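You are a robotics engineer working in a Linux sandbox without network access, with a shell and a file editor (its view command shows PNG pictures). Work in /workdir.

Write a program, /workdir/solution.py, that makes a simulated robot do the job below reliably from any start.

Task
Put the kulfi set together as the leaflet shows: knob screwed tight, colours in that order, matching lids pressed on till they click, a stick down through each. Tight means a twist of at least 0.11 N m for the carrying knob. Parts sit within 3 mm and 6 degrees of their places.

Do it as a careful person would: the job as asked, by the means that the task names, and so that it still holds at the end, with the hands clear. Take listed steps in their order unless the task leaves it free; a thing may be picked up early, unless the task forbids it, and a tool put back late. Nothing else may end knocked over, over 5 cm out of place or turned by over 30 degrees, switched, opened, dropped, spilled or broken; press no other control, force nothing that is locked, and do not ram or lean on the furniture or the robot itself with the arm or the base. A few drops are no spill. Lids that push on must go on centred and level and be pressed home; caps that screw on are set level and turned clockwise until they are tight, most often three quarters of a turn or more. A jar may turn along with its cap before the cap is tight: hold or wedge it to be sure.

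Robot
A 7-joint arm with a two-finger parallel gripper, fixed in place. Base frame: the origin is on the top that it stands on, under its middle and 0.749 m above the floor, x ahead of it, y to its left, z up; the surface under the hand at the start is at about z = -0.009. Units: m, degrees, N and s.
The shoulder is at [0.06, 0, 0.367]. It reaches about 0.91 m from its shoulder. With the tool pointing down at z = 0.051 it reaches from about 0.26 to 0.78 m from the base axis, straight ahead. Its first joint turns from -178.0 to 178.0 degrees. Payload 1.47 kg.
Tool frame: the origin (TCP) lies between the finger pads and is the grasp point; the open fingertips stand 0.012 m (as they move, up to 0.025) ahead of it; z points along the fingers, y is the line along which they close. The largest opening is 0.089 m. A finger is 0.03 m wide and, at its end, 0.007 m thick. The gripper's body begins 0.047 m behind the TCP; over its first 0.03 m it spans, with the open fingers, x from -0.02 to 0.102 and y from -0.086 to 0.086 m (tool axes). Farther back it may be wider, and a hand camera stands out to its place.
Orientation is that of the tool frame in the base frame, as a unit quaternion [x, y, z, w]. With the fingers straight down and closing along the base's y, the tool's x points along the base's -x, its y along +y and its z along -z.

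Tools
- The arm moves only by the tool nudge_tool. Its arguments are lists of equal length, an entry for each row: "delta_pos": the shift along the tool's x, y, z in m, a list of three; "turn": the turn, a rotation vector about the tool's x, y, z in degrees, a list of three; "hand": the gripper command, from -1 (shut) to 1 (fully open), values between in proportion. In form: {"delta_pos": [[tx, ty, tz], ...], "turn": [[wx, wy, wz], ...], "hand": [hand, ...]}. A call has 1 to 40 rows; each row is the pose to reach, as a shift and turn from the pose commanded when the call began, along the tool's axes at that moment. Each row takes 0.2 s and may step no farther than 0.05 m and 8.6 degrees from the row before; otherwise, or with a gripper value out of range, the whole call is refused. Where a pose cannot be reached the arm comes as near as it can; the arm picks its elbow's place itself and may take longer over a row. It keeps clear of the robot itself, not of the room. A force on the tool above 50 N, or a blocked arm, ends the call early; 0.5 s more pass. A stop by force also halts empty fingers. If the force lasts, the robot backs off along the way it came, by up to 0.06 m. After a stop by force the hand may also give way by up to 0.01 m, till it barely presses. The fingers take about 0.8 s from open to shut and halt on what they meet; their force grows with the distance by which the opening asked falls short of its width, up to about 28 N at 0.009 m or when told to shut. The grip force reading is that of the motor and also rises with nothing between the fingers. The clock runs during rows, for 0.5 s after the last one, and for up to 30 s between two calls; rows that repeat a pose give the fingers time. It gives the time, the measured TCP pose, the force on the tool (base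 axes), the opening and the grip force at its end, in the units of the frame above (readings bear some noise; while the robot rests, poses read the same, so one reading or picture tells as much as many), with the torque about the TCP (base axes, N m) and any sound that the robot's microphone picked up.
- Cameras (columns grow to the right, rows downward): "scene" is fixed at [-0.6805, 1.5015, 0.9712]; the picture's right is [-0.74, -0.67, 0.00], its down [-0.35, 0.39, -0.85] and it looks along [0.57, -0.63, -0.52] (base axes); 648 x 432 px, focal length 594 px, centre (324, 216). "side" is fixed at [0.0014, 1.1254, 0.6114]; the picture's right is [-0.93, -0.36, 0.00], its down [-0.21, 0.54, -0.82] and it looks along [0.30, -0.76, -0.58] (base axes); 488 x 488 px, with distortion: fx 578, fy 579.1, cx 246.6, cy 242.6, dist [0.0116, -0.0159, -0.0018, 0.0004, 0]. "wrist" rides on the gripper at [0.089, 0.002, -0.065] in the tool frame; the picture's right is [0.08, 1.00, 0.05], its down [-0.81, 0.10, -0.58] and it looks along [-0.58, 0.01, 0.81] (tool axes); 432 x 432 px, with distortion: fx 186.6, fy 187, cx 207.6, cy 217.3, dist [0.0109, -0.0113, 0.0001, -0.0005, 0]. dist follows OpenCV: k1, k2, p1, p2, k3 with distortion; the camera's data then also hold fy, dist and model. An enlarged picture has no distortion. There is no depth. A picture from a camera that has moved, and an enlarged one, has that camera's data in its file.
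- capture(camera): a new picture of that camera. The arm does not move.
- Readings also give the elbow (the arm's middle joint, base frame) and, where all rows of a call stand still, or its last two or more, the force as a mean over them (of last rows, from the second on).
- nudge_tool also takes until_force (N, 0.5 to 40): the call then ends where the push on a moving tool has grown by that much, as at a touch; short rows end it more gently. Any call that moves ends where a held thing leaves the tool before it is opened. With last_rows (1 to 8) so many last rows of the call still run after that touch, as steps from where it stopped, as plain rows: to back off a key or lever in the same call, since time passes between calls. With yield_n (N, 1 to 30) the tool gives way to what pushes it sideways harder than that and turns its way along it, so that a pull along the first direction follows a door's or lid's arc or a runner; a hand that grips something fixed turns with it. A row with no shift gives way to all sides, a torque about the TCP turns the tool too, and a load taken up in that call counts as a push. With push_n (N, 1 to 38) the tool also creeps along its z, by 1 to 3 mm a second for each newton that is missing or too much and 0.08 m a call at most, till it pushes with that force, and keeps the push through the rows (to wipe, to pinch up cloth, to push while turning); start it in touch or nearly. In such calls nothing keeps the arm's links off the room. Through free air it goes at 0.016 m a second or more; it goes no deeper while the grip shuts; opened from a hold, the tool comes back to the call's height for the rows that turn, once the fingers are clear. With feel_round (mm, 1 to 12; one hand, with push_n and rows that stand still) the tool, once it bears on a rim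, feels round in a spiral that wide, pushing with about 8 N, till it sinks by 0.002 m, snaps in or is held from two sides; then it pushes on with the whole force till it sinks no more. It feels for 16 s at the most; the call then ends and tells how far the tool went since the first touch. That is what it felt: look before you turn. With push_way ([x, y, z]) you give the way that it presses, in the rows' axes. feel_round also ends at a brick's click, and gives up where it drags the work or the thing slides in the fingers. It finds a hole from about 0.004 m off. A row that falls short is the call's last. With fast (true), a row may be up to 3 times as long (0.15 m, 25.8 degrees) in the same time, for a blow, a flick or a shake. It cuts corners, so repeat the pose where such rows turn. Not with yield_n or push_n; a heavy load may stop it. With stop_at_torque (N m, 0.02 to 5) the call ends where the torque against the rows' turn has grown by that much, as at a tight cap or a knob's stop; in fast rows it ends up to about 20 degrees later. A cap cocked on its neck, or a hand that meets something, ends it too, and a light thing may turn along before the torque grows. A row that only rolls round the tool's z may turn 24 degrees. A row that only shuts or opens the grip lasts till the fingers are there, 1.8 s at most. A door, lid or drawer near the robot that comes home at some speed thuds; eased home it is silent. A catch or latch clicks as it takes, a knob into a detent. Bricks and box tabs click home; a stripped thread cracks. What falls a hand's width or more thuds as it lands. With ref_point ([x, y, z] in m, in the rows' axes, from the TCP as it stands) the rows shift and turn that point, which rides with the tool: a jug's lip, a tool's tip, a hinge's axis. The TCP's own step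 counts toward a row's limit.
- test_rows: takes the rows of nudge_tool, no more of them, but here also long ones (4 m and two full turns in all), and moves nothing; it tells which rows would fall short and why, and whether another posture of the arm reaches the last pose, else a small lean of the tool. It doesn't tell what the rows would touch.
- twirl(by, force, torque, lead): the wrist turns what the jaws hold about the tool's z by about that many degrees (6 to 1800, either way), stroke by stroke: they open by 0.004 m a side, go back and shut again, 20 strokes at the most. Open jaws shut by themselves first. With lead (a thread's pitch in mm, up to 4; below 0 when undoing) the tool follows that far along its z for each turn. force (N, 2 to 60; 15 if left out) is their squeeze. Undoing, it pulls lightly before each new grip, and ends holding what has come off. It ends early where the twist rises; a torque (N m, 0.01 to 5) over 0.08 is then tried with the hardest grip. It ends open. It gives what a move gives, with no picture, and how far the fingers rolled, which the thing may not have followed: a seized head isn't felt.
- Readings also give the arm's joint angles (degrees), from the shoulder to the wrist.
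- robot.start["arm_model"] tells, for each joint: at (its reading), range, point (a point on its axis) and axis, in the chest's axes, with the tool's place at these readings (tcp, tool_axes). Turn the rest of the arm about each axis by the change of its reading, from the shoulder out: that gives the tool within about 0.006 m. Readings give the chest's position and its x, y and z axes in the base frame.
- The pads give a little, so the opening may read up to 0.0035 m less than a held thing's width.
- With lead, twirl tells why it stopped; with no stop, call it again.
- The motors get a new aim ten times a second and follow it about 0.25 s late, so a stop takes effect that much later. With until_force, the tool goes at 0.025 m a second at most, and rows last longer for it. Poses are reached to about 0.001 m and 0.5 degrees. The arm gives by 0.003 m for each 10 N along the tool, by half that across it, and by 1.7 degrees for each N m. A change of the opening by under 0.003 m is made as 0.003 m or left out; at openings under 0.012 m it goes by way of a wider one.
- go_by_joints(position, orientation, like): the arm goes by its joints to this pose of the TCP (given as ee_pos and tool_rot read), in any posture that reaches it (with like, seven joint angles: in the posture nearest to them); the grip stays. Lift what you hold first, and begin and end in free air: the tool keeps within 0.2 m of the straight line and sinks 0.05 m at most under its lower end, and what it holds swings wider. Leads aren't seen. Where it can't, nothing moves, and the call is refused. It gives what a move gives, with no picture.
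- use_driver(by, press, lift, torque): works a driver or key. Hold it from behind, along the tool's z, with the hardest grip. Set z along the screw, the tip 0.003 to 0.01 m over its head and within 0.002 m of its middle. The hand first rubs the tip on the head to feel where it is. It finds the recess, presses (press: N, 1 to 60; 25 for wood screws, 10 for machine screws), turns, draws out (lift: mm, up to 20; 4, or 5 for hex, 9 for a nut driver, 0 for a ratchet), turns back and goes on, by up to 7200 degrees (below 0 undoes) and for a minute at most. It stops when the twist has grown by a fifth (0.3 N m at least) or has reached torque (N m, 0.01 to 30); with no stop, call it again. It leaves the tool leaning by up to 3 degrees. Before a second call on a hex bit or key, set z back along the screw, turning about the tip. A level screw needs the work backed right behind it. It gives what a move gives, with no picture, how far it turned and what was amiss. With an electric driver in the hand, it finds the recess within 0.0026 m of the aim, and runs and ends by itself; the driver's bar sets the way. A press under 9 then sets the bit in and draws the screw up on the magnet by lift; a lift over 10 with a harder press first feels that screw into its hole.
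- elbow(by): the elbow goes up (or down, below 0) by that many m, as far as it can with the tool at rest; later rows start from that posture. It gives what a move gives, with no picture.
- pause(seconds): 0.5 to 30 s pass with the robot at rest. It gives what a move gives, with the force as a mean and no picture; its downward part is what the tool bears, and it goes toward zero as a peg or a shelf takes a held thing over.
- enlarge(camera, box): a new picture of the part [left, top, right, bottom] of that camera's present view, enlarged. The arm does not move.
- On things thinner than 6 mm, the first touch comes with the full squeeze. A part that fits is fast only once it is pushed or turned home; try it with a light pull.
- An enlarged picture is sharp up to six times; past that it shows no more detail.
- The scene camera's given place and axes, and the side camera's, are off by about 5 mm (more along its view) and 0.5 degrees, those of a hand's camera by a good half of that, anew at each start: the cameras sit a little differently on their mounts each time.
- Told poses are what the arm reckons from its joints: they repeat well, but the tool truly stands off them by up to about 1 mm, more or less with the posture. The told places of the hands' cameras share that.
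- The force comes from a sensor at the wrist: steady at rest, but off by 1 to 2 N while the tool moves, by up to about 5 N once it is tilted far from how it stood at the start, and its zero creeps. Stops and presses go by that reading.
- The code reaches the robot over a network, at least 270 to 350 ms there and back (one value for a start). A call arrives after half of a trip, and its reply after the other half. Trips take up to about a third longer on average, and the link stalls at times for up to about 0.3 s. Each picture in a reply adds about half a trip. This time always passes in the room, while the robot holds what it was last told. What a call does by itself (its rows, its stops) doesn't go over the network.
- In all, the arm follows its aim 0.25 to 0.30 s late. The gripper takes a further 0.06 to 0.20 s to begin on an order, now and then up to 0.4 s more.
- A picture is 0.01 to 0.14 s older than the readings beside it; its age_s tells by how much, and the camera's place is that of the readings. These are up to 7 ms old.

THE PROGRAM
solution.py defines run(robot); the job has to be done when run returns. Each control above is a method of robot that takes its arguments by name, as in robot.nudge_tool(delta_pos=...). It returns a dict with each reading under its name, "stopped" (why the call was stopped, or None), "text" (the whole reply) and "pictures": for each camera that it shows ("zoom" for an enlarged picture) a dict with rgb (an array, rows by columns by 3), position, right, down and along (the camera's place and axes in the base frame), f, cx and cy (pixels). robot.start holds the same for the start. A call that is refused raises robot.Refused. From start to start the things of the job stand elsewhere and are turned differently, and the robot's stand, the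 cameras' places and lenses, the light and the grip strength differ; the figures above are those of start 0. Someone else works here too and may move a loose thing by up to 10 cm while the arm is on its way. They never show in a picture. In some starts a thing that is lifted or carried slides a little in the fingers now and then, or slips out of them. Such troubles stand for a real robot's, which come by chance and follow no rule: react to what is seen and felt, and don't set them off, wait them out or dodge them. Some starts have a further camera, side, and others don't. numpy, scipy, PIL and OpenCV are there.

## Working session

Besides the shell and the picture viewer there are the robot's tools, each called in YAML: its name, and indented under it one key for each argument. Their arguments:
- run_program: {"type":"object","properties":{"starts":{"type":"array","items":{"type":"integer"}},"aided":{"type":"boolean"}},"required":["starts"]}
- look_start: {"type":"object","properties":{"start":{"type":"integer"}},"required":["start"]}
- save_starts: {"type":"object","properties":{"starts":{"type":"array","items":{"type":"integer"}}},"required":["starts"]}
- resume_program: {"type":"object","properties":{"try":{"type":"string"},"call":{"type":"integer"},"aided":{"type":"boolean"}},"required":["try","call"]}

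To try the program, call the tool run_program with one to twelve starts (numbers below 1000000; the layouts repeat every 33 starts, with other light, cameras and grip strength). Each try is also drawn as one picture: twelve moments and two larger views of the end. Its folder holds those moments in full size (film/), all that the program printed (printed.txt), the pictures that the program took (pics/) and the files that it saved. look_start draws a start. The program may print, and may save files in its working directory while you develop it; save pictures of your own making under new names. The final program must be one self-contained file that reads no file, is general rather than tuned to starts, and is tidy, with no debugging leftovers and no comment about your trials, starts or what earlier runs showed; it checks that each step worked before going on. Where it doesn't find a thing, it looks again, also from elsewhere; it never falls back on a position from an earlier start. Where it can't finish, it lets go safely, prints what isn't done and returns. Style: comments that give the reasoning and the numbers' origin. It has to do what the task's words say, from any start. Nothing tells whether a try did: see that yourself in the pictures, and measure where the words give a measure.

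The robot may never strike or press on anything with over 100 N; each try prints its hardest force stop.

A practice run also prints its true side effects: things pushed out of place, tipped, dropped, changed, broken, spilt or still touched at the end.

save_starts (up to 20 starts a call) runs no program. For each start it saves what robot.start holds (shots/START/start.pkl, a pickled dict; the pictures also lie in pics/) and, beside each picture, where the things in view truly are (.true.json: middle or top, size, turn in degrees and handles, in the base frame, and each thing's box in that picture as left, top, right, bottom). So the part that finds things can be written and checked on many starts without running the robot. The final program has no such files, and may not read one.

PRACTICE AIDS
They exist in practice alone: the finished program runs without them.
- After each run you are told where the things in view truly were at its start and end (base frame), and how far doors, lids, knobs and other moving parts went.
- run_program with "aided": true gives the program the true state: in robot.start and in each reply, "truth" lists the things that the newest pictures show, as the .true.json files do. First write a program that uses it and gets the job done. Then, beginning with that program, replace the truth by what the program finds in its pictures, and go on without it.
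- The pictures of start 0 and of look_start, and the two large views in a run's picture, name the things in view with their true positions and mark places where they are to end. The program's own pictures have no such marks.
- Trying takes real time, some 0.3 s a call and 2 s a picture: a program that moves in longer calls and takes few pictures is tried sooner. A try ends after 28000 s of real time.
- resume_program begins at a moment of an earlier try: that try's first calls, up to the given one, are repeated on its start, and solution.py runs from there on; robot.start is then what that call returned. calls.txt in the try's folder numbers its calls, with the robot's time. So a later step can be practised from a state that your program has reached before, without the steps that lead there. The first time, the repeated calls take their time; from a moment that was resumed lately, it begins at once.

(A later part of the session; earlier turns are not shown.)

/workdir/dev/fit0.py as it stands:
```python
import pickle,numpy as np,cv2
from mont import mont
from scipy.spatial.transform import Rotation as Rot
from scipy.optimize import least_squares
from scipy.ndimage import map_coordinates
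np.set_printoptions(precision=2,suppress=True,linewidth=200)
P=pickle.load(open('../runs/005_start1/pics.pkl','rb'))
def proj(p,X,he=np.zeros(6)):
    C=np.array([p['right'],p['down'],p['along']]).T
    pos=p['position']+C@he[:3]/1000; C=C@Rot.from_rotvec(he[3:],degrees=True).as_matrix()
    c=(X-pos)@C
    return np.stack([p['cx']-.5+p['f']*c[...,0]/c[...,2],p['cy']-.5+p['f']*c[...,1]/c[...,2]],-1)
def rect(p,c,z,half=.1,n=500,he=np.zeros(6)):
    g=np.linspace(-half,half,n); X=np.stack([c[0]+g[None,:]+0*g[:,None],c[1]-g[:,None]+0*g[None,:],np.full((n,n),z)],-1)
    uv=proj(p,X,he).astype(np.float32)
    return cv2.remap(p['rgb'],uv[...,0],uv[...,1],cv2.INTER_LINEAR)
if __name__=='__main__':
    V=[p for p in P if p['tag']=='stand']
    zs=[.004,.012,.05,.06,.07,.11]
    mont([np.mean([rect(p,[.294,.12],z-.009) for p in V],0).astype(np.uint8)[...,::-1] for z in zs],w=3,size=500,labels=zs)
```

```bash
cd /workdir && ls -la . src dev runs | head -100 && cat src/a_geometry.py src/b_arm.py
```

```text
.:
total 56
drwxr-xr-x  8 agent agent  4096 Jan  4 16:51 .
drwxr-xr-x 22 root  root   4096 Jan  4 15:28 ..
drwxr-xr-x  2 agent agent  4096 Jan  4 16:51 dev
drwxr-xr-x  2 agent agent  4096 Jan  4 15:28 pics
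drwxr-xr-x 29 agent agent  4096 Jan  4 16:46 runs
drwxr-xr-x 42 agent agent  4096 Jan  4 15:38 shots
-rw-r--r--  1 agent agent 20561 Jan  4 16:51 solution.py
drwxr-xr-x  2 agent agent  4096 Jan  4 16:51 src
drwxr-xr-x  3 agent agent  4096 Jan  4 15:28 start0

dev:
total 8120
drwxr-xr-x 2 agent agent    4096 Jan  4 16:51 .
drwxr-xr-x 8 agent agent    4096 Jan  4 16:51 ..
-rw-r--r-- 1 agent agent    2744 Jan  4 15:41 base.py
-rw-r--r-- 1 agent agent    3948 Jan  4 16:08 base2.py
-rw-r--r-- 1 agent agent    6475 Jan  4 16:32 base3.py
-rw-r--r-- 1 agent agent    1090 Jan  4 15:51 fit0.py
-rw-r--r-- 1 agent agent    3242 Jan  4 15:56 fit1.py
-rw-r--r-- 1 agent agent    2902 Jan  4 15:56 fit2.py
-rw-r--r-- 1 agent agent    1619 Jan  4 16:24 ik.py
-rw-r--r-- 1 agent agent 2790901 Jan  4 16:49 m0.png
-rw-r--r-- 1 agent agent 1961455 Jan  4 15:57 m1.png
-rw-r--r-- 1 agent agent 3476305 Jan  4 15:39 m2.png
-rw-r--r-- 1 agent agent     833 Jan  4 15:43 mont.py
-rw-r--r-- 1 agent agent     505 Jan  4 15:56 par.pkl
-rw-r--r-- 1 agent agent     529 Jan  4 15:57 par2.pkl
-rw-r--r-- 1 agent agent     312 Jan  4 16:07 pk.py
-rw-r--r-- 1 agent agent    1897 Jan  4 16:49 plate.py
-rw-r--r-- 1 agent agent    1863 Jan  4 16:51 probe_tail.py
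-rw-r--r-- 1 agent agent    1511 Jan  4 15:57 stiff.py
-rw-r--r-- 1 agent agent     801 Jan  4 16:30 t1.py
-rw-r--r-- 1 agent agent     531 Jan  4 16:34 t2.py
-rw-r--r-- 1 agent agent     827 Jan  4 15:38 tr.py

runs:
total 116
drwxr-xr-x 29 agent agent 4096 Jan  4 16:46 .
drwxr-xr-x  8 agent agent 4096 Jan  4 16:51 ..
drwxr-xr-x  3 agent agent 4096 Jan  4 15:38 003_start7
drwxr-xr-x  4 agent agent 4096 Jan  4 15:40 004_start2
drwxr-xr-x  4 agent agent 4096 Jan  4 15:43 005_start1
drwxr-xr-x  4 agent agent 4096 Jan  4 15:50 006_start1
drwxr-xr-x  4 agent agent 4096 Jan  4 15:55 007_start1
drwxr-xr-x  4 agent agent 4096 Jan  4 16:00 008_start0
drwxr-xr-x  4 agent agent 4096 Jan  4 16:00 008_start1
drwxr-xr-x  4 agent agent 4096 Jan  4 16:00 008_start12
drwxr-xr-x  4 agent agent 4096 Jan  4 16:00 008_start2
drwxr-xr-x  4 agent agent 4096 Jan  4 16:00 008_start20
drwxr-xr-x  4 agent agent 4096 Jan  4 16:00 008_start3
drwxr-xr-x  4 agent agent 4096 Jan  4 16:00 008_start4
drwxr-xr-x  4 agent agent 4096 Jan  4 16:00 008_start5
drwxr-xr-x  4 agent agent 4096 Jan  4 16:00 008_start6
drwxr-xr-x  4 agent agent 4096 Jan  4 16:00 008_start7
drwxr-xr-x  4 agent agent 4096 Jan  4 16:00 008_start8
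drwxr-xr-x  4 agent agent 4096 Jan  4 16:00 008_start9
drwxr-xr-x  4 agent agent 4096 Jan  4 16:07 009_start8
drwxr-xr-x  4 agent agent 4096 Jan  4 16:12 010_start8
drwxr-xr-x  4 agent agent 4096 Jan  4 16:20 011_start8
drwxr-xr-x  4 agent agent 4096 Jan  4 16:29 012_start19
drwxr-xr-x  4 agent agent 4096 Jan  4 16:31 013_start20
drwxr-xr-x  4 agent agent 4096 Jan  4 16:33 014_start8
drwxr-xr-x  4 agent agent 4096 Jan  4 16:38 015_start8
drwxr-xr-x  4 agent agent 4096 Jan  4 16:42 016_start8
drwxr-xr-x  4 agent agent 4096 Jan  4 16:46 017_start8
drwxr-xr-x  4 agent agent 4096 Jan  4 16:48 018_start8

src:
total 32
drwxr-xr-x 2 agent agent  4096 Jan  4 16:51 .
drwxr-xr-x 8 agent agent  4096 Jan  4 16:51 ..
-rw-r--r-- 1 agent agent  2569 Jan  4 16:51 a_geometry.py
-rw-r--r-- 1 agent agent 11823 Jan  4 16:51 b_arm.py
-rw-r--r-- 1 agent agent  4306 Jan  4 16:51 c_camera.py
"""Put a kulfi set together as its leaflet shows.

The hand camera sweeps the table, is calibrated on the stand and reads the leaflet.  Then knob,
moulds, lids and sticks are fitted in the leaflet's order.  Each part is measured again right before
it is gripped, and once more in the fingers right before it is set down; each step is checked by
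touch, by sound or by sight.

Lengths are in m and angles in degrees, except in the tables marked mm.
"""
import itertools
from dataclasses import dataclass, field, replace

import cv2
import numpy as np
from scipy.optimize import least_squares
from scipy.spatial.transform import Rotation

MM = 0.001
UP = np.array([0.0, 0.0, 1.0])


class Setback(Exception):
    """A step did not work out; it may be tried again."""


class Slipped(Setback):
    """The part has left the fingers."""


# ------------------------------------------------------------------------------------- geometry

def norm(v):
    return np.linalg.norm(v, axis=-1)


def unit(v):
    return v / np.maximum(norm(v), 1e-12)[..., None]


def dot(a, b):
    return np.sum(a * b, axis=-1)


def wrap(angle, period=360):
    return (angle + period / 2) % period - period / 2


def heading(v):
    return np.degrees(np.arctan2(v[..., 1], v[..., 0]))


def toward(angle):
    """The level unit vector with this heading."""
    a = np.radians(angle)
    return np.stack([np.cos(a), np.sin(a), np.zeros_like(a)], axis=-1)


def level(v):
    return v * [1, 1, 0]


def angle_between(a, b):
    return np.degrees(np.arccos(np.clip(dot(unit(a), unit(b)), -1, 1)))


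def about(axis, angle):
    """Rotation matrices about "x", "y" or "z", for an angle or an array of angles."""
    a = np.radians(angle)
    k = "xyz".index(axis)
    i, j = (k + 1) % 3, (k + 2) % 3
    rot = np.zeros(np.shape(a) + (3, 3))
    rot[..., k, k] = 1
    rot[..., i, i] = rot[..., j, j] = np.cos(a)
    rot[..., j, i], rot[..., i, j] = np.sin(a), -np.sin(a)
    return rot


def apply(rot, v):
    return (rot @ np.asarray(v)[..., None])[..., 0]


def inverse(rot):
    return np.swapaxes(rot, -1, -2)


def swing(a, b):
    """The least rotation that takes the direction a to the direction b."""
    return Rotation.from_rotvec(unit(np.cross(a, b)) * angle_between(a, b), degrees=True).as_matrix()


def rotation_vector(rot):
    return Rotation.from_matrix(rot).as_rotvec(degrees=True)


def tool_axes(yaw, lean=0.0):
    """Fingers down, the camera's side heading `yaw`; `lean` swings the fingertips to that side."""
    return about("z", yaw) @ about("x", 180) @ about("y", lean)


# ----------------------------------------------------------------------------------- kinematics

# The links of robot.start["arm_model"] with every joint turned back to zero.  The joints then turn
# about z and y by turns.
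SHOULDER = np.array([0.06, 0, 0.367])
UPPER_ARM = np.array([0.0525, 0, 0.293])
FOREARM = np.array([-0.0775, 0, 0.3425])
WRIST_TO_TCP = np.array([-0.076, 0, 0.247])
JOINT_LOW = np.array([-175, -116, -175, -3, -175, -95, -175])
JOINT_HIGH = np.array([175, 118, 175, 181, 175, 178, 175])

# The robot's own stand, triangulated from the fixed cameras: a plate with a pole on it.
PLATE_LOW, PLATE_HIGH = np.array([-0.14, -0.135, -1]), np.array([0.138, 0.215, 0.1])
POLE = np.array([-0.101, 0.166, 0])

# The wrist stands 76 mm beside the tool's axis.  Usually it is on the shoulder's side (family 0),
# and the folded elbow then keeps an upright tool 0.215 m from the first joint.  With the wrist
# turned to the far side the tool comes in to 0.14 m.  Families 1 to 4 are those postures, by the
# signs of joints 5 and 2.  Straight moves stay within a family.
FAMILIES = 5
WRIST_SIDE = np.array([0, 1, 1, -1, -1])
UNFIT = 1000.0      # the cost of what cannot be done


def forward(joints):
    """TCP, tool axes and the upper arm's axes for joint angles (..., 7)."""
    q = np.moveaxis(joints, -1, 0)
    upper = about("z", q[0]) @ about("y", q[1]) @ about("z", q[2])
    fore = upper @ about("y", q[3])
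    wrist = fore @ about("z", q[4]) @ about("y", q[5])
    pos = SHOULDER + upper @ UPPER_ARM + fore @ FOREARM + wrist @ WRIST_TO_TCP
    return pos, wrist @ about("z", q[6] + 180), upper


def postures(pos, rot):
    """Joint angles (..., n, 7) that reach the poses, NaN where there are none.

    The last joint is tried in steps.  That fixes the wrist's centre; its distance from the shoulder
    gives the elbow's angle, its direction joints 5 and 6, and the shoulder makes up the rest.
    """
    def pitch(v):
        return np.degrees(np.arctan2(v[..., 0], v[..., 2]))

    q7 = np.arange(-170.0, 171, 10)
    wrist = rot[..., None, :, :] @ about("z", 180 - q7)
    centre = apply(inverse(wrist), pos[..., None, :] - SHOULDER) - WRIST_TO_TCP
    a, b = norm(UPPER_ARM), norm(FOREARM)
    with np.errstate(invalid="ignore"):
        bend = np.degrees(np.arccos((dot(centre, centre) - a * a - b * b) / (2 * a * b)))
        q4 = bend + pitch(UPPER_ARM) - pitch(FOREARM)
        span = about("y", -q4) @ UPPER_ARM + FOREARM
        twist = np.degrees(np.arcsin(-centre[..., 1] / span[..., 0]))
    found = []
    for q5 in (twist, wrap(180 - twist)):
        q6 = wrap(pitch(apply(about("z", -q5), span)) - pitch(centre))
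        upper = wrist @ about("y", -q6) @ about("z", -q5) @ about("y", -q4)
        for sign in (1, -1):
            q1, q3 = heading(sign * upper[..., 2]), heading(sign * upper[..., 2, :] * [-1, 1, 1])
            q2 = sign * angle_between(upper[..., 2], UP)
            found.append(np.stack([q1, q2, q3, q4, q5, q6, q7 + 0 * q4], axis=-1))
    return np.concatenate(found, axis=-2)


def family(joints):
    return np.where(abs(joints[..., 4]) <= 90, 0, 1 + (joints[..., 1] > 0) + 2 * (joints[..., 4] < 0))


def pole_room(joints):
    """Room between the pole and the elbow (its housing stands 70 mm to one side) or the wrist."""
    upper = forward(joints)[2]
    elbow = SHOULDER + upper @ UPPER_ARM
    wrist = elbow + upper @ about("y", joints[..., 3]) @ FOREARM
    places = np.stack([elbow, elbow - 0.07 * upper[..., 1], wrist])
    return norm(level(places) - POLE).min(axis=0) - 0.1


def strain(joints):
    """How awkward postures are: near the joints' ends, twisted, or with the elbow hanging low."""
    spare = np.minimum(joints - JOINT_LOW, JOINT_HIGH - joints)
    spare[..., 3] = np.minimum(spare[..., 3], joints[..., 3] - 30)      # the elbow is straight at 23
    cost = np.sum(np.maximum(1 - spare / 30, 0) ** 3, axis=-1) * 4
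    cost += np.sin(np.radians(joints[..., 4])) ** 2
    cost += np.maximum(abs(joints[..., 1]) - 60, 0) / 40
    possible = (spare.min(axis=-1) > 3) & (pole_room(joints) > 0)
    possible &= (family(joints) > 0) | (abs(joints[..., 2]) <= 90) & (joints[..., 5] > 0)
    return np.where(possible, cost, UNFIT)


def easiest(pos, rot):
    """For each family, the strain (..., FAMILIES) and the joint angles of its easiest posture."""
    joints = postures(pos, rot)
    member = family(joints)[..., None, :] == np.arange(FAMILIES)[:, None]
    cost = np.where(member, strain(joints)[..., None, :], UNFIT)
    return cost.min(axis=-1), np.take_along_axis(joints, cost.argmin(axis=-1)[..., None], axis=-2)


def effort(start, goal):
    """What a change of posture costs; turning the wrist to its other side is a wide swing."""
    turned = abs(WRIST_SIDE[family(start)] - WRIST_SIDE[family(goal)])
    return np.nan_to_num(abs(goal - start) @ [1, 0, 1, 0, 0, 0, 0.2]) / 400 + 0.7 * turned


# ------------------------------------------------------------------------------------------ arm

FULL_GAP = 0.089


def finger_reach(gap):
    """How far the fingertips stand ahead of the TCP.  They swing on 52 mm links, which gives the
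    stated 0.012 m when open and 0.025 m at the most."""
    return 0.025 - 0.052 + np.sqrt(0.052 ** 2 - (gap / 2 - 0.01) ** 2)


class Arm:
    """Moves the robot in the base frame and keeps its latest readings."""

    def __init__(self, robot):
        self.robot = robot
        self.held_width = None      # the opening at which a part is held
        self.heard = ""
        self.read(robot.start)
        self.gap = self.opening     # the opening asked
        self.aim, self.aim_rot = self.pos, self.rot     # the pose asked, from which rows count

    def read(self, reply):
        self.pos = np.array(reply["ee_pos"])
        self.rot = Rotation.from_quat(reply["tool_rot"]).as_matrix()
        self.joints = np.array(reply["joint angles"])
        self.force = np.array(reply.get("mean force", reply["force"]))
        self.moment = np.array(reply["moment"])
        self.opening = reply["finger_gap"]
        self.heard += str(reply.get("heard", ""))

    def check_hold(self):
        if self.held_width is not None and self.opening < self.held_width - 2.5 * MM:
            self.held_width = None
            raise Slipped("it slipped out of the fingers")

    def rows(self, shifts, turns):
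        hand = float(np.clip(2 * self.gap / FULL_GAP - 1, -1, 1))
        return dict(delta_pos=np.asarray(shifts, float).tolist(),
                    turn=np.asarray(turns, float).tolist(), hand=[hand] * len(shifts))

    def nudge(self, shift, turn, count, still=0, **options):
        """Shift and turn in the tool's axes.  Tells whether a stop asked for in `options` came."""
        share = np.minimum(np.arange(1, count + still + 1) / count, 1)[:, None]
        start, way = self.aim, self.aim_rot @ shift
        reply = self.robot.nudge_tool(**self.rows(share * shift, share * turn), **options)
        self.read(reply)
        stop = reply["stopped"] or ""
        short = "out of reach" in reply["text"]
        if "row's line" in stop:
            self.aim = start + unit(way) * dot(self.pos - start, unit(way))
        elif stop or short:
            self.aim, self.aim_rot = self.pos, self.rot
        else:
            self.aim = start + way
            self.aim_rot = self.aim_rot @ Rotation.from_rotvec(turn, degrees=True).as_matrix()
        self.check_hold()
        if short or stop and "asked" not in stop:
            raise Setback(stop or "the arm fell short of a pose")
        return bool(stop)

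    def move(self, pos, rot=None, step=0.04, still=0, **options):
        """Go in a straight line, `step` per row, and stand there for `still` rows."""
        shift = (pos - self.aim) @ self.aim_rot
        turn = np.zeros(3) if rot is None else rotation_vector(self.aim_rot.T @ rot)
        count = int(np.clip(np.ceil(max(norm(shift) / step, norm(turn) / 8)), 1, 40 - still))
        return self.nudge(shift, turn, count, still, **options)

    def feel(self, pos, force=3.0, step=0.002):
        """Go slowly toward `pos`; tells whether the tool met something on the way."""
        return self.move(pos, step=step, until_force=force)

    def roll(self, angle, advance=0.0, still=0, **options):
        count = int(np.ceil(abs(angle) / 20))
        return self.nudge(advance * UP, angle * UP, count, still, **options)

    def set_gap(self, gap):
        self.gap, self.held_width = gap, None
        self.move(self.aim, still=1)

    def rest(self):
        """Let the arm's swaying die down, so that pictures and readings agree."""
        self.read(self.robot.pause(seconds=0.5))
        self.check_hold()

    def reaches(self, places, rot):
        """Whether straight moves through these places are within reach from the present posture."""
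        turns = [rotation_vector(self.aim_rot.T @ rot)] * len(places)
        reply = self.robot.test_rows(**self.rows((np.array(places) - self.aim) @ self.aim_rot, turns))
        return "fall short" not in reply["text"]

    def swing_to(self, joints):
        """Go straight in joint space, in pieces that keep within go_by_joints' corridor."""
        path, rots, _ = forward(np.linspace(self.joints, joints, 13))
        bulge = norm(path - np.linspace(path[0], path[-1], 13)).max()
        if bulge > 0.12 or path[:, 2].min() < path[[0, -1], 2].min() - 0.03:
            self.swing_to((self.joints + joints) / 2)
            self.swing_to(joints)
            return
        try:
            reply = self.robot.go_by_joints(position=path[-1].tolist(), like=joints.tolist(),
                                            orientation=Rotation.from_matrix(rots[-1]).as_quat().tolist())
        except self.robot.Refused as refusal:
            raise Setback(f"the arm would not go there: {refusal}") from None
        self.read(reply)
        self.aim, self.aim_rot = (self.pos, self.rot) if reply["stopped"] else (path[-1], rots[-1])
        self.check_hold()
        if reply["stopped"]:
            raise Setback(reply["stopped"])

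    def detour(self, goal, outline, room):
        """A posture to pass on the way to `goal`, or None where the direct way is clear.

        `outline` are points of the hand and its load in the tool frame; `room` gives the clearance
        of points in the base frame.
        """
        share = np.linspace(0, 1, 9)[:, None, None]
        offsets = np.random.default_rng(0).normal(size=(400, 7)) * np.linspace(0, 25, 400)[:, None]
        vias = np.clip((self.joints + goal) / 2 + offsets, JOINT_LOW + 3, JOINT_HIGH - 3)
        paths = np.concatenate([self.joints + share * (vias - self.joints), vias + share * (goal - vias)])
        pos, rot, _ = forward(paths)
        clear = np.minimum(room(pos[..., None, :] + outline @ inverse(rot)).min(axis=-1), pole_room(paths))
        lack = np.maximum(min(0, clear[0, 0] - 0.005, clear[-1, 0] - 0.005) - clear.min(axis=0), 0)
        best = np.argmin(50 * lack + norm(np.diff(pos, axis=0)).sum(axis=0) + norm(offsets) / 100)
        return vias[best] if lack[0] > lack[best] else None

    def travel(self, goal, outline, room):
        """Go through free air to the posture `goal`."""
        legs = [goal]
        if WRIST_SIDE[family(self.joints)] != WRIST_SIDE[family(goal)]:
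            # The wrist turns over with the hand in line with the forearm.  Drawn back and raised, the
            # hand then stays within 0.4 m of the shoulder; facing left, the elbow misses the pole.
            facing = np.clip(heading(self.pos - SHOULDER), 15, 80)
            legs = [np.array([facing, -70, 0, 150, q[4], 0, q[6]]) for q in (self.joints, goal)] + legs
        for leg in legs:
            via = self.detour(leg, outline, room)
            if via is not None:
                self.swing_to(via)
            self.swing_to(leg)
```

```bash
cd /workdir && cat src/c_camera.py dev/probe_tail.py dev/tr.py dev/mont.py dev/fit1.py
```

```text
# --------------------------------------------------------------------------------------- camera

def edge_field(rgb):
    """The edges' direction at each pixel as (cos, sin) of twice its normal's angle.

    Its length is near 1 on any clear edge, faint or strong, and near 0 on grain and plain faces, so
    that neither the light nor the colours count.
    """
    smooth = cv2.GaussianBlur(rgb.astype(np.float32), (0, 0), 0.8)
    gx, gy = (cv2.Scharr(smooth, -1, *order, scale=1 / 32) for order in ((1, 0), (0, 1)))
    xx, yy, xy = dot(gx, gx), dot(gy, gy), dot(gx, gy)
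    return np.dstack([xx - yy, 2 * xy]) / (xx + yy + 6.0 ** 2)[..., None]


def sample(image, pixels):
    """The image's values at pixels (..., 2), 0 outside."""
    flat = np.asarray(pixels, np.float32).reshape(-1, 2)
    padded = np.resize(flat, (len(flat) // 1024 + 1, 1024, 2))      # remap takes no very long rows
    values = cv2.remap(image, padded, None, cv2.INTER_LINEAR).reshape(-1, *image.shape[2:])
    return values[:len(flat)].reshape(pixels.shape[:-1] + image.shape[2:])


class View:
    """An enlarged picture from the hand camera, and where it was taken from."""

    def __init__(self, picture, mount_error):
        self.rgb = picture["rgb"]
        self.focal = picture["f"]
        self.centre = np.array([picture["cx"], picture["cy"]]) - 0.5    # to the pixels' middles
        self.told_eye = np.array(picture["position"])
        self.told_axes = np.array([picture["right"], picture["down"], picture["along"]]).T
        self.smooth = cv2.GaussianBlur(self.rgb.astype(np.float32), (0, 0), 0.7)
        self.edges = edge_field(self.rgb)
        self.correct(mount_error)

    def correct(self, mount_error):
        """Allow for the camera's shift (m) and turn on its bracket, both in its own axes."""
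        self.eye = self.told_eye + self.told_axes @ mount_error[:3]
        self.axes = self.told_axes @ Rotation.from_rotvec(mount_error[3:], degrees=True).as_matrix()

    def project(self, points):
        local = (points - self.eye) @ self.axes
        return self.centre + self.focal * local[..., :2] / np.maximum(local[..., 2:], 1e-3)

    def inside(self, pixels):
        return np.all((pixels > 3) & (pixels < np.array(self.rgb.shape[1::-1]) - 4), axis=-1)

    def trace(self, points, tangents):
        """Pixels of points on curves, and the curves' normals in the picture."""
        pixels = self.project(points)
        return pixels, unit(self.project(points + 1e-4 * tangents) - pixels)[..., ::-1] * [1, -1]

    def pixels_per_m(self, point):
        return self.focal / max((point - self.eye) @ self.axes[:, 2], 0.02)


class Camera:
    """The camera on the hand."""

    # The open fingers come into view 44 degrees from the tool's z, and the narrowest lens ends 7
    # degrees the other way; this is the middle of what lies between.
    GAZE = about("y", -18) @ UP

    def __init__(self, robot, arm):
        self.robot, self.arm = robot, arm
        picture = robot.capture(camera="wrist")["pictures"]["wrist"]
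        self.lens = View(picture, np.zeros(6))
        self.place = (self.lens.eye - arm.pos) @ arm.rot
        self.axes = arm.rot.T @ self.lens.axes
        self.mount_error = np.zeros(6)

    def zoom(self, target, radius):
        """An enlarged picture of the ball round `target`."""
        arm, size = self.arm, np.array(self.lens.rgb.shape[1::-1])
        local = ((target - arm.pos) @ arm.rot - self.place) @ self.axes
        rim = local + radius * toward(np.arange(0, 360, 30)) @ swing(UP, local).T
        pixels = self.lens.centre + self.lens.focal * rim[:, :2] / np.maximum(rim[:, 2:], 1e-3)
        low, high = np.clip(pixels.min(axis=0), 0, size), np.clip(pixels.max(axis=0), 0, size)
        half = np.clip((high - low).max() / 2, size.min() / 12, size.min() / 2 - 1)     # sixfold at most
        middle = np.clip((low + high) / 2, half + 0.5, size - half - 0.5)
        reply = self.robot.enlarge(camera="wrist", box=[*(middle - half).tolist(), *(middle + half).tolist()])
        return View(reply["pictures"]["zoom"], self.mount_error)

    def standpoint(self, target, rot, distance):
        """Where the TCP has to be for the camera to gaze at `target` from this distance."""
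        return target - rot @ (self.place + distance * self.GAZE)


import pickle,time
np.set_printoptions(precision=3,suppress=True,linewidth=200)
def run(robot):
    arm=Arm(robot); cam=Camera(robot,arm); D={'truth':robot.start['truth'],'views':[]}
    outline=np.array([[0,.05,.025],[0,-.05,.025],[.11,0,-.05]])
    room=lambda P:np.minimum(P[...,2]-.19,.47-norm(level(P-SHOULDER)))
    def go(pos,rot):
        c,q=easiest(pos,rot); c=c+effort(arm.joints,q)
        if c[0]>=UNFIT: print('no posture',pos); return False
        try: arm.travel(q[0],outline,room)
        except Setback as e: print(e,q[0].round()); return False
        return True
    def keep(tag,v): D['views'].append((tag,dict(rgb=v.rgb,f=v.focal,cx=v.centre[0]+.5,cy=v.centre[1]+.5,position=v.told_eye,right=v.told_axes[:,0],down=v.told_axes[:,1],along=v.told_axes[:,2])))
    t=time.time()
    arm.move(level(arm.pos)+.42*UP)
    azs=np.arange(-130,101,23)
    if heading(arm.pos)>-15: azs=azs[::-1]
    for az in azs:
        eye=level(SHOULDER)+.37*toward(az)+.53*UP
        rot=about('z',az)@about('y',-10)@tool_axes(90,18)
        if not go(eye-rot@cam.place,rot): continue
        for a in (-9,31):
            keep('sweep',cam.zoom(eye-about('z',az)@about('y',-a)@UP,.45))
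    T=D['truth']; S=[x for x in T if 'stand' in x['name']][0]; S=np.r_[S['centre'][:2],.04]; az=heading(S-SHOULDER)
    for y,l,d in [(-130,18,.36),(-75,0,.25),(0,0,.3),(0,35,.28),(75,0,.25),(130,18,.36)]:
        rot=tool_axes(az+y,l)
        if go(cam.standpoint(S,rot,d),rot): arm.rest(); keep('stand',cam.zoom(S,.11))
    B=np.mean([x['centre'] for x in T if 'stick' in x['name']],0); az=heading(B-SHOULDER)
    room=lambda P:P[...,2]-.19
    for y,l,d in [(0,40,.36),(40,40,.36),(-20,35,.4)]:
        rot=tool_axes(az+y,l)
        if go(cam.standpoint(B,rot,d),rot): arm.rest(); keep('block',cam.zoom(B,.1))
    pickle.dump(D,open('data.pkl','wb')); print(time.time()-t)
import json,pickle,glob,numpy as np,os
def truth(i):
    T={}
    for f in glob.glob(f'/workdir/shots/{i}/pics/*.true.json'):
        for t in json.load(open(f))['things']:
            T[(t['name'],tuple(t.get('centre',t.get('top',[]))))]=t
    return list(T.values())
def start(i): return pickle.load(open(f'/workdir/shots/{i}/start.pkl','rb'))
if __name__=='__main__':
  names=set()
  for i in range(40):
    T=truth(i); s=start(i)
    names|={t['name'] for t in T}
    print(i,list(s['pictures']),s['ee_pos'],s['tool_rot'],s['joint angles'])
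    for n in ['stand','knob','kulfi mould','lid','stick']:
        L=[t for t in T if n in t['name']]
        print('   ',n,len(L),L[0]['size'] if L else '',L[0]['foot_top_z'] if L else '',[(t['centre'][0],t['centre'][1]) for t in L],max([t['tilt'] for t in L]+[0]))
  print(names)
import cv2,numpy as np,sys,glob,pickle
def mont(ims,out='/workdir/dev/m0.png',w=4,size=432,labels=None):
    T=[]
    for k,i in enumerate(ims):
        f=size/max(i.shape[:2]); j=cv2.resize(i,None,fx=f,fy=f,interpolation=cv2.INTER_AREA if f<1 else cv2.INTER_LINEAR)[:size,:size]
        if j.ndim==2: j=np.dstack([j]*3)
        t=np.zeros((size,size,3),np.uint8); t[:j.shape[0],:j.shape[1]]=j
        if labels: cv2.putText(t,str(labels[k]),(3,14),0,.5,(0,0,0),3);cv2.putText(t,str(labels[k]),(3,14),0,.5,(255,255,255),1)
        T.append(t)
    while len(T)%w: T.append(np.zeros_like(T[0]))
    cv2.imwrite(out,np.vstack([np.hstack(T[r:r+w]) for r in range(0,len(T),w)]))
if __name__=='__main__':
    fs=sys.argv[3:]; mont([cv2.imread(f) for f in fs],w=int(sys.argv[1]),size=int(sys.argv[2]),labels=[f.split('/')[-1] for f in fs])
from fit0 import *
P2=pickle.load(open('../runs/007_start1/pics.pkl','rb'))
def circ(c,r,n=48):
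    a=np.arange(n)*2*np.pi/n; d=np.stack([np.cos(a),np.sin(a),0*a],1)
    return np.array(c)+r*d,d
def edges(p,uv,nrm,w):
    if 'g' not in p: p['g']=cv2.GaussianBlur(p['rgb'].astype(np.float32),(0,0),.7)
    t=np.arange(-w-1,w+1.01,.25)
    q=(uv[:,None]+t[None,:,None]*nrm[:,None]).astype(np.float32)
    I=cv2.remap(p['g'],q[...,0],q[...,1],cv2.INTER_CUBIC,borderMode=cv2.BORDER_REPLICATE)
    g=np.linalg.norm(I[:,4:]-I[:,:-4],axis=2); t=t[2:-2]
    pk=(g[:,1:-1]>=g[:,2:])&(g[:,1:-1]>g[:,:-2]); sc=pk*np.sqrt(g[:,1:-1])*np.exp(-.5*(t[1:-1]/w*1.5)**2)
    k=sc.argmax(1); i=np.arange(len(k)); a,b,c=g[i,k],g[i,k+1],g[i,k+2]
    off=t[k+1]+.125*(a-c)/np.minimum(a-2*b+c,-1e-6)
    H,W=p['rgb'].shape[:2]
    ok=(sc.max(1)>0)&(b>4)&(uv>3).all(1)&(uv<[W-3,H-3]).all(1)
    return uv+off[:,None]*nrm,ok
def fit(V,model,par,free,ws,show=None,prior=None):
    par=dict(par)
    def he(p,q): return np.array([q['h%d'%i] for i in range(6)]) if p['cam']=='wrist' else np.array([q.get(p['cam']+'%d'%i,0) for i in range(6)])
    for w in ws:
        M=[]
        for p in V:
            X,T,vis=model(par,p['position']); uv=proj(p,X,he(p,par)); t=proj(p,X+T*1e-4,he(p,par))-uv; n=t[:,::-1]*[1,-1]; n/=np.linalg.norm(n,axis=1)[:,None]
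            e,ok=edges(p,uv,n,w); M.append((e,n,ok&vis))
        def res(x):
            q=dict(par,**dict(zip(free,x)))
            r=[(((proj(p,model(q,p['position'])[0],he(p,q))-e)*n).sum(1))[ok] for p,(e,n,ok) in zip(V,M)]
            return np.concatenate(r)
        s=least_squares(res,[par[k] for k in free],loss='cauchy',f_scale=max(.3,w/5),max_nfev=8)
        par.update(zip(free,s.x))
    print({k:round(float(par[k]),2) for k in free},'med',np.median(abs(s.fun)))
    if show:
        ims=[]
        for p in V[:show] if isinstance(show,int) else [V[i] for i in show]:
            im=cv2.resize(p['rgb'][...,::-1],None,fx=2,fy=2); X,T,vis=model(par,p['position'])
            for u in proj(p,X,he(p,par))[vis]: cv2.circle(im,tuple(np.round((u+.5)*2-.5).astype(int)),1,(0,0,255),-1)
            ims.append(im)
        mont(ims,w=2,size=864)
    return par
def cat(L): return [np.concatenate(x) for x in zip(*L)]
def rim(c,r,eye,side,n=48):
    X,d=circ(np.array(c)/1000,r/1000,n); f=((eye-X)*d).sum(1)
    return X,np.cross(d,[0,0,1]),(f*side>=0)
def stand(q,eye):
    L=[]
    for k in range(6):
        a=np.radians(q['yaw']+60*k); c=np.array([q['x']+q['R']*np.cos(a),q['y']+q['R']*np.sin(a),q['z']+q['zt']])
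        L+=[rim(c,q['ro'],eye,-1),rim(c,q['ri'],eye,1),rim(c-[0,0,q['th']],q['ro'],eye,1),rim(c-[0,0,q['th']],q['ri2'],eye,-1)]
    L+=[rim([q['x'],q['y'],q['z']+q['zb']],q['rb'],eye,-1,120)]
    return cat(L)
if __name__=='__main__':
    V=[p for p in P+P2 if p['tag']=='stand' and p['cam']=='wrist']
    H=['h%d'%i for i in range(6)]
    par=dict(x=294,y=120,z=-8.8,yaw=-90.5,R=63.5,zt=70,ro=24.3,ri=20.3,ri2=20.3,th=4,zb=8,rb=90,**{h:0 for h in H})
    H.remove('h2')
    par=fit(V,stand,par,['x','y','yaw','R','zt','zb']+H,[8,8,6,6,4,4,3])
    par=fit(V,stand,par,['x','y','yaw','R','zt','zb','ro','ri','ri2','th','rb']+H,[3,2,2,1.5],show=[7,8,10,11])
    pickle.dump(par,open('par.pkl','wb'))
```

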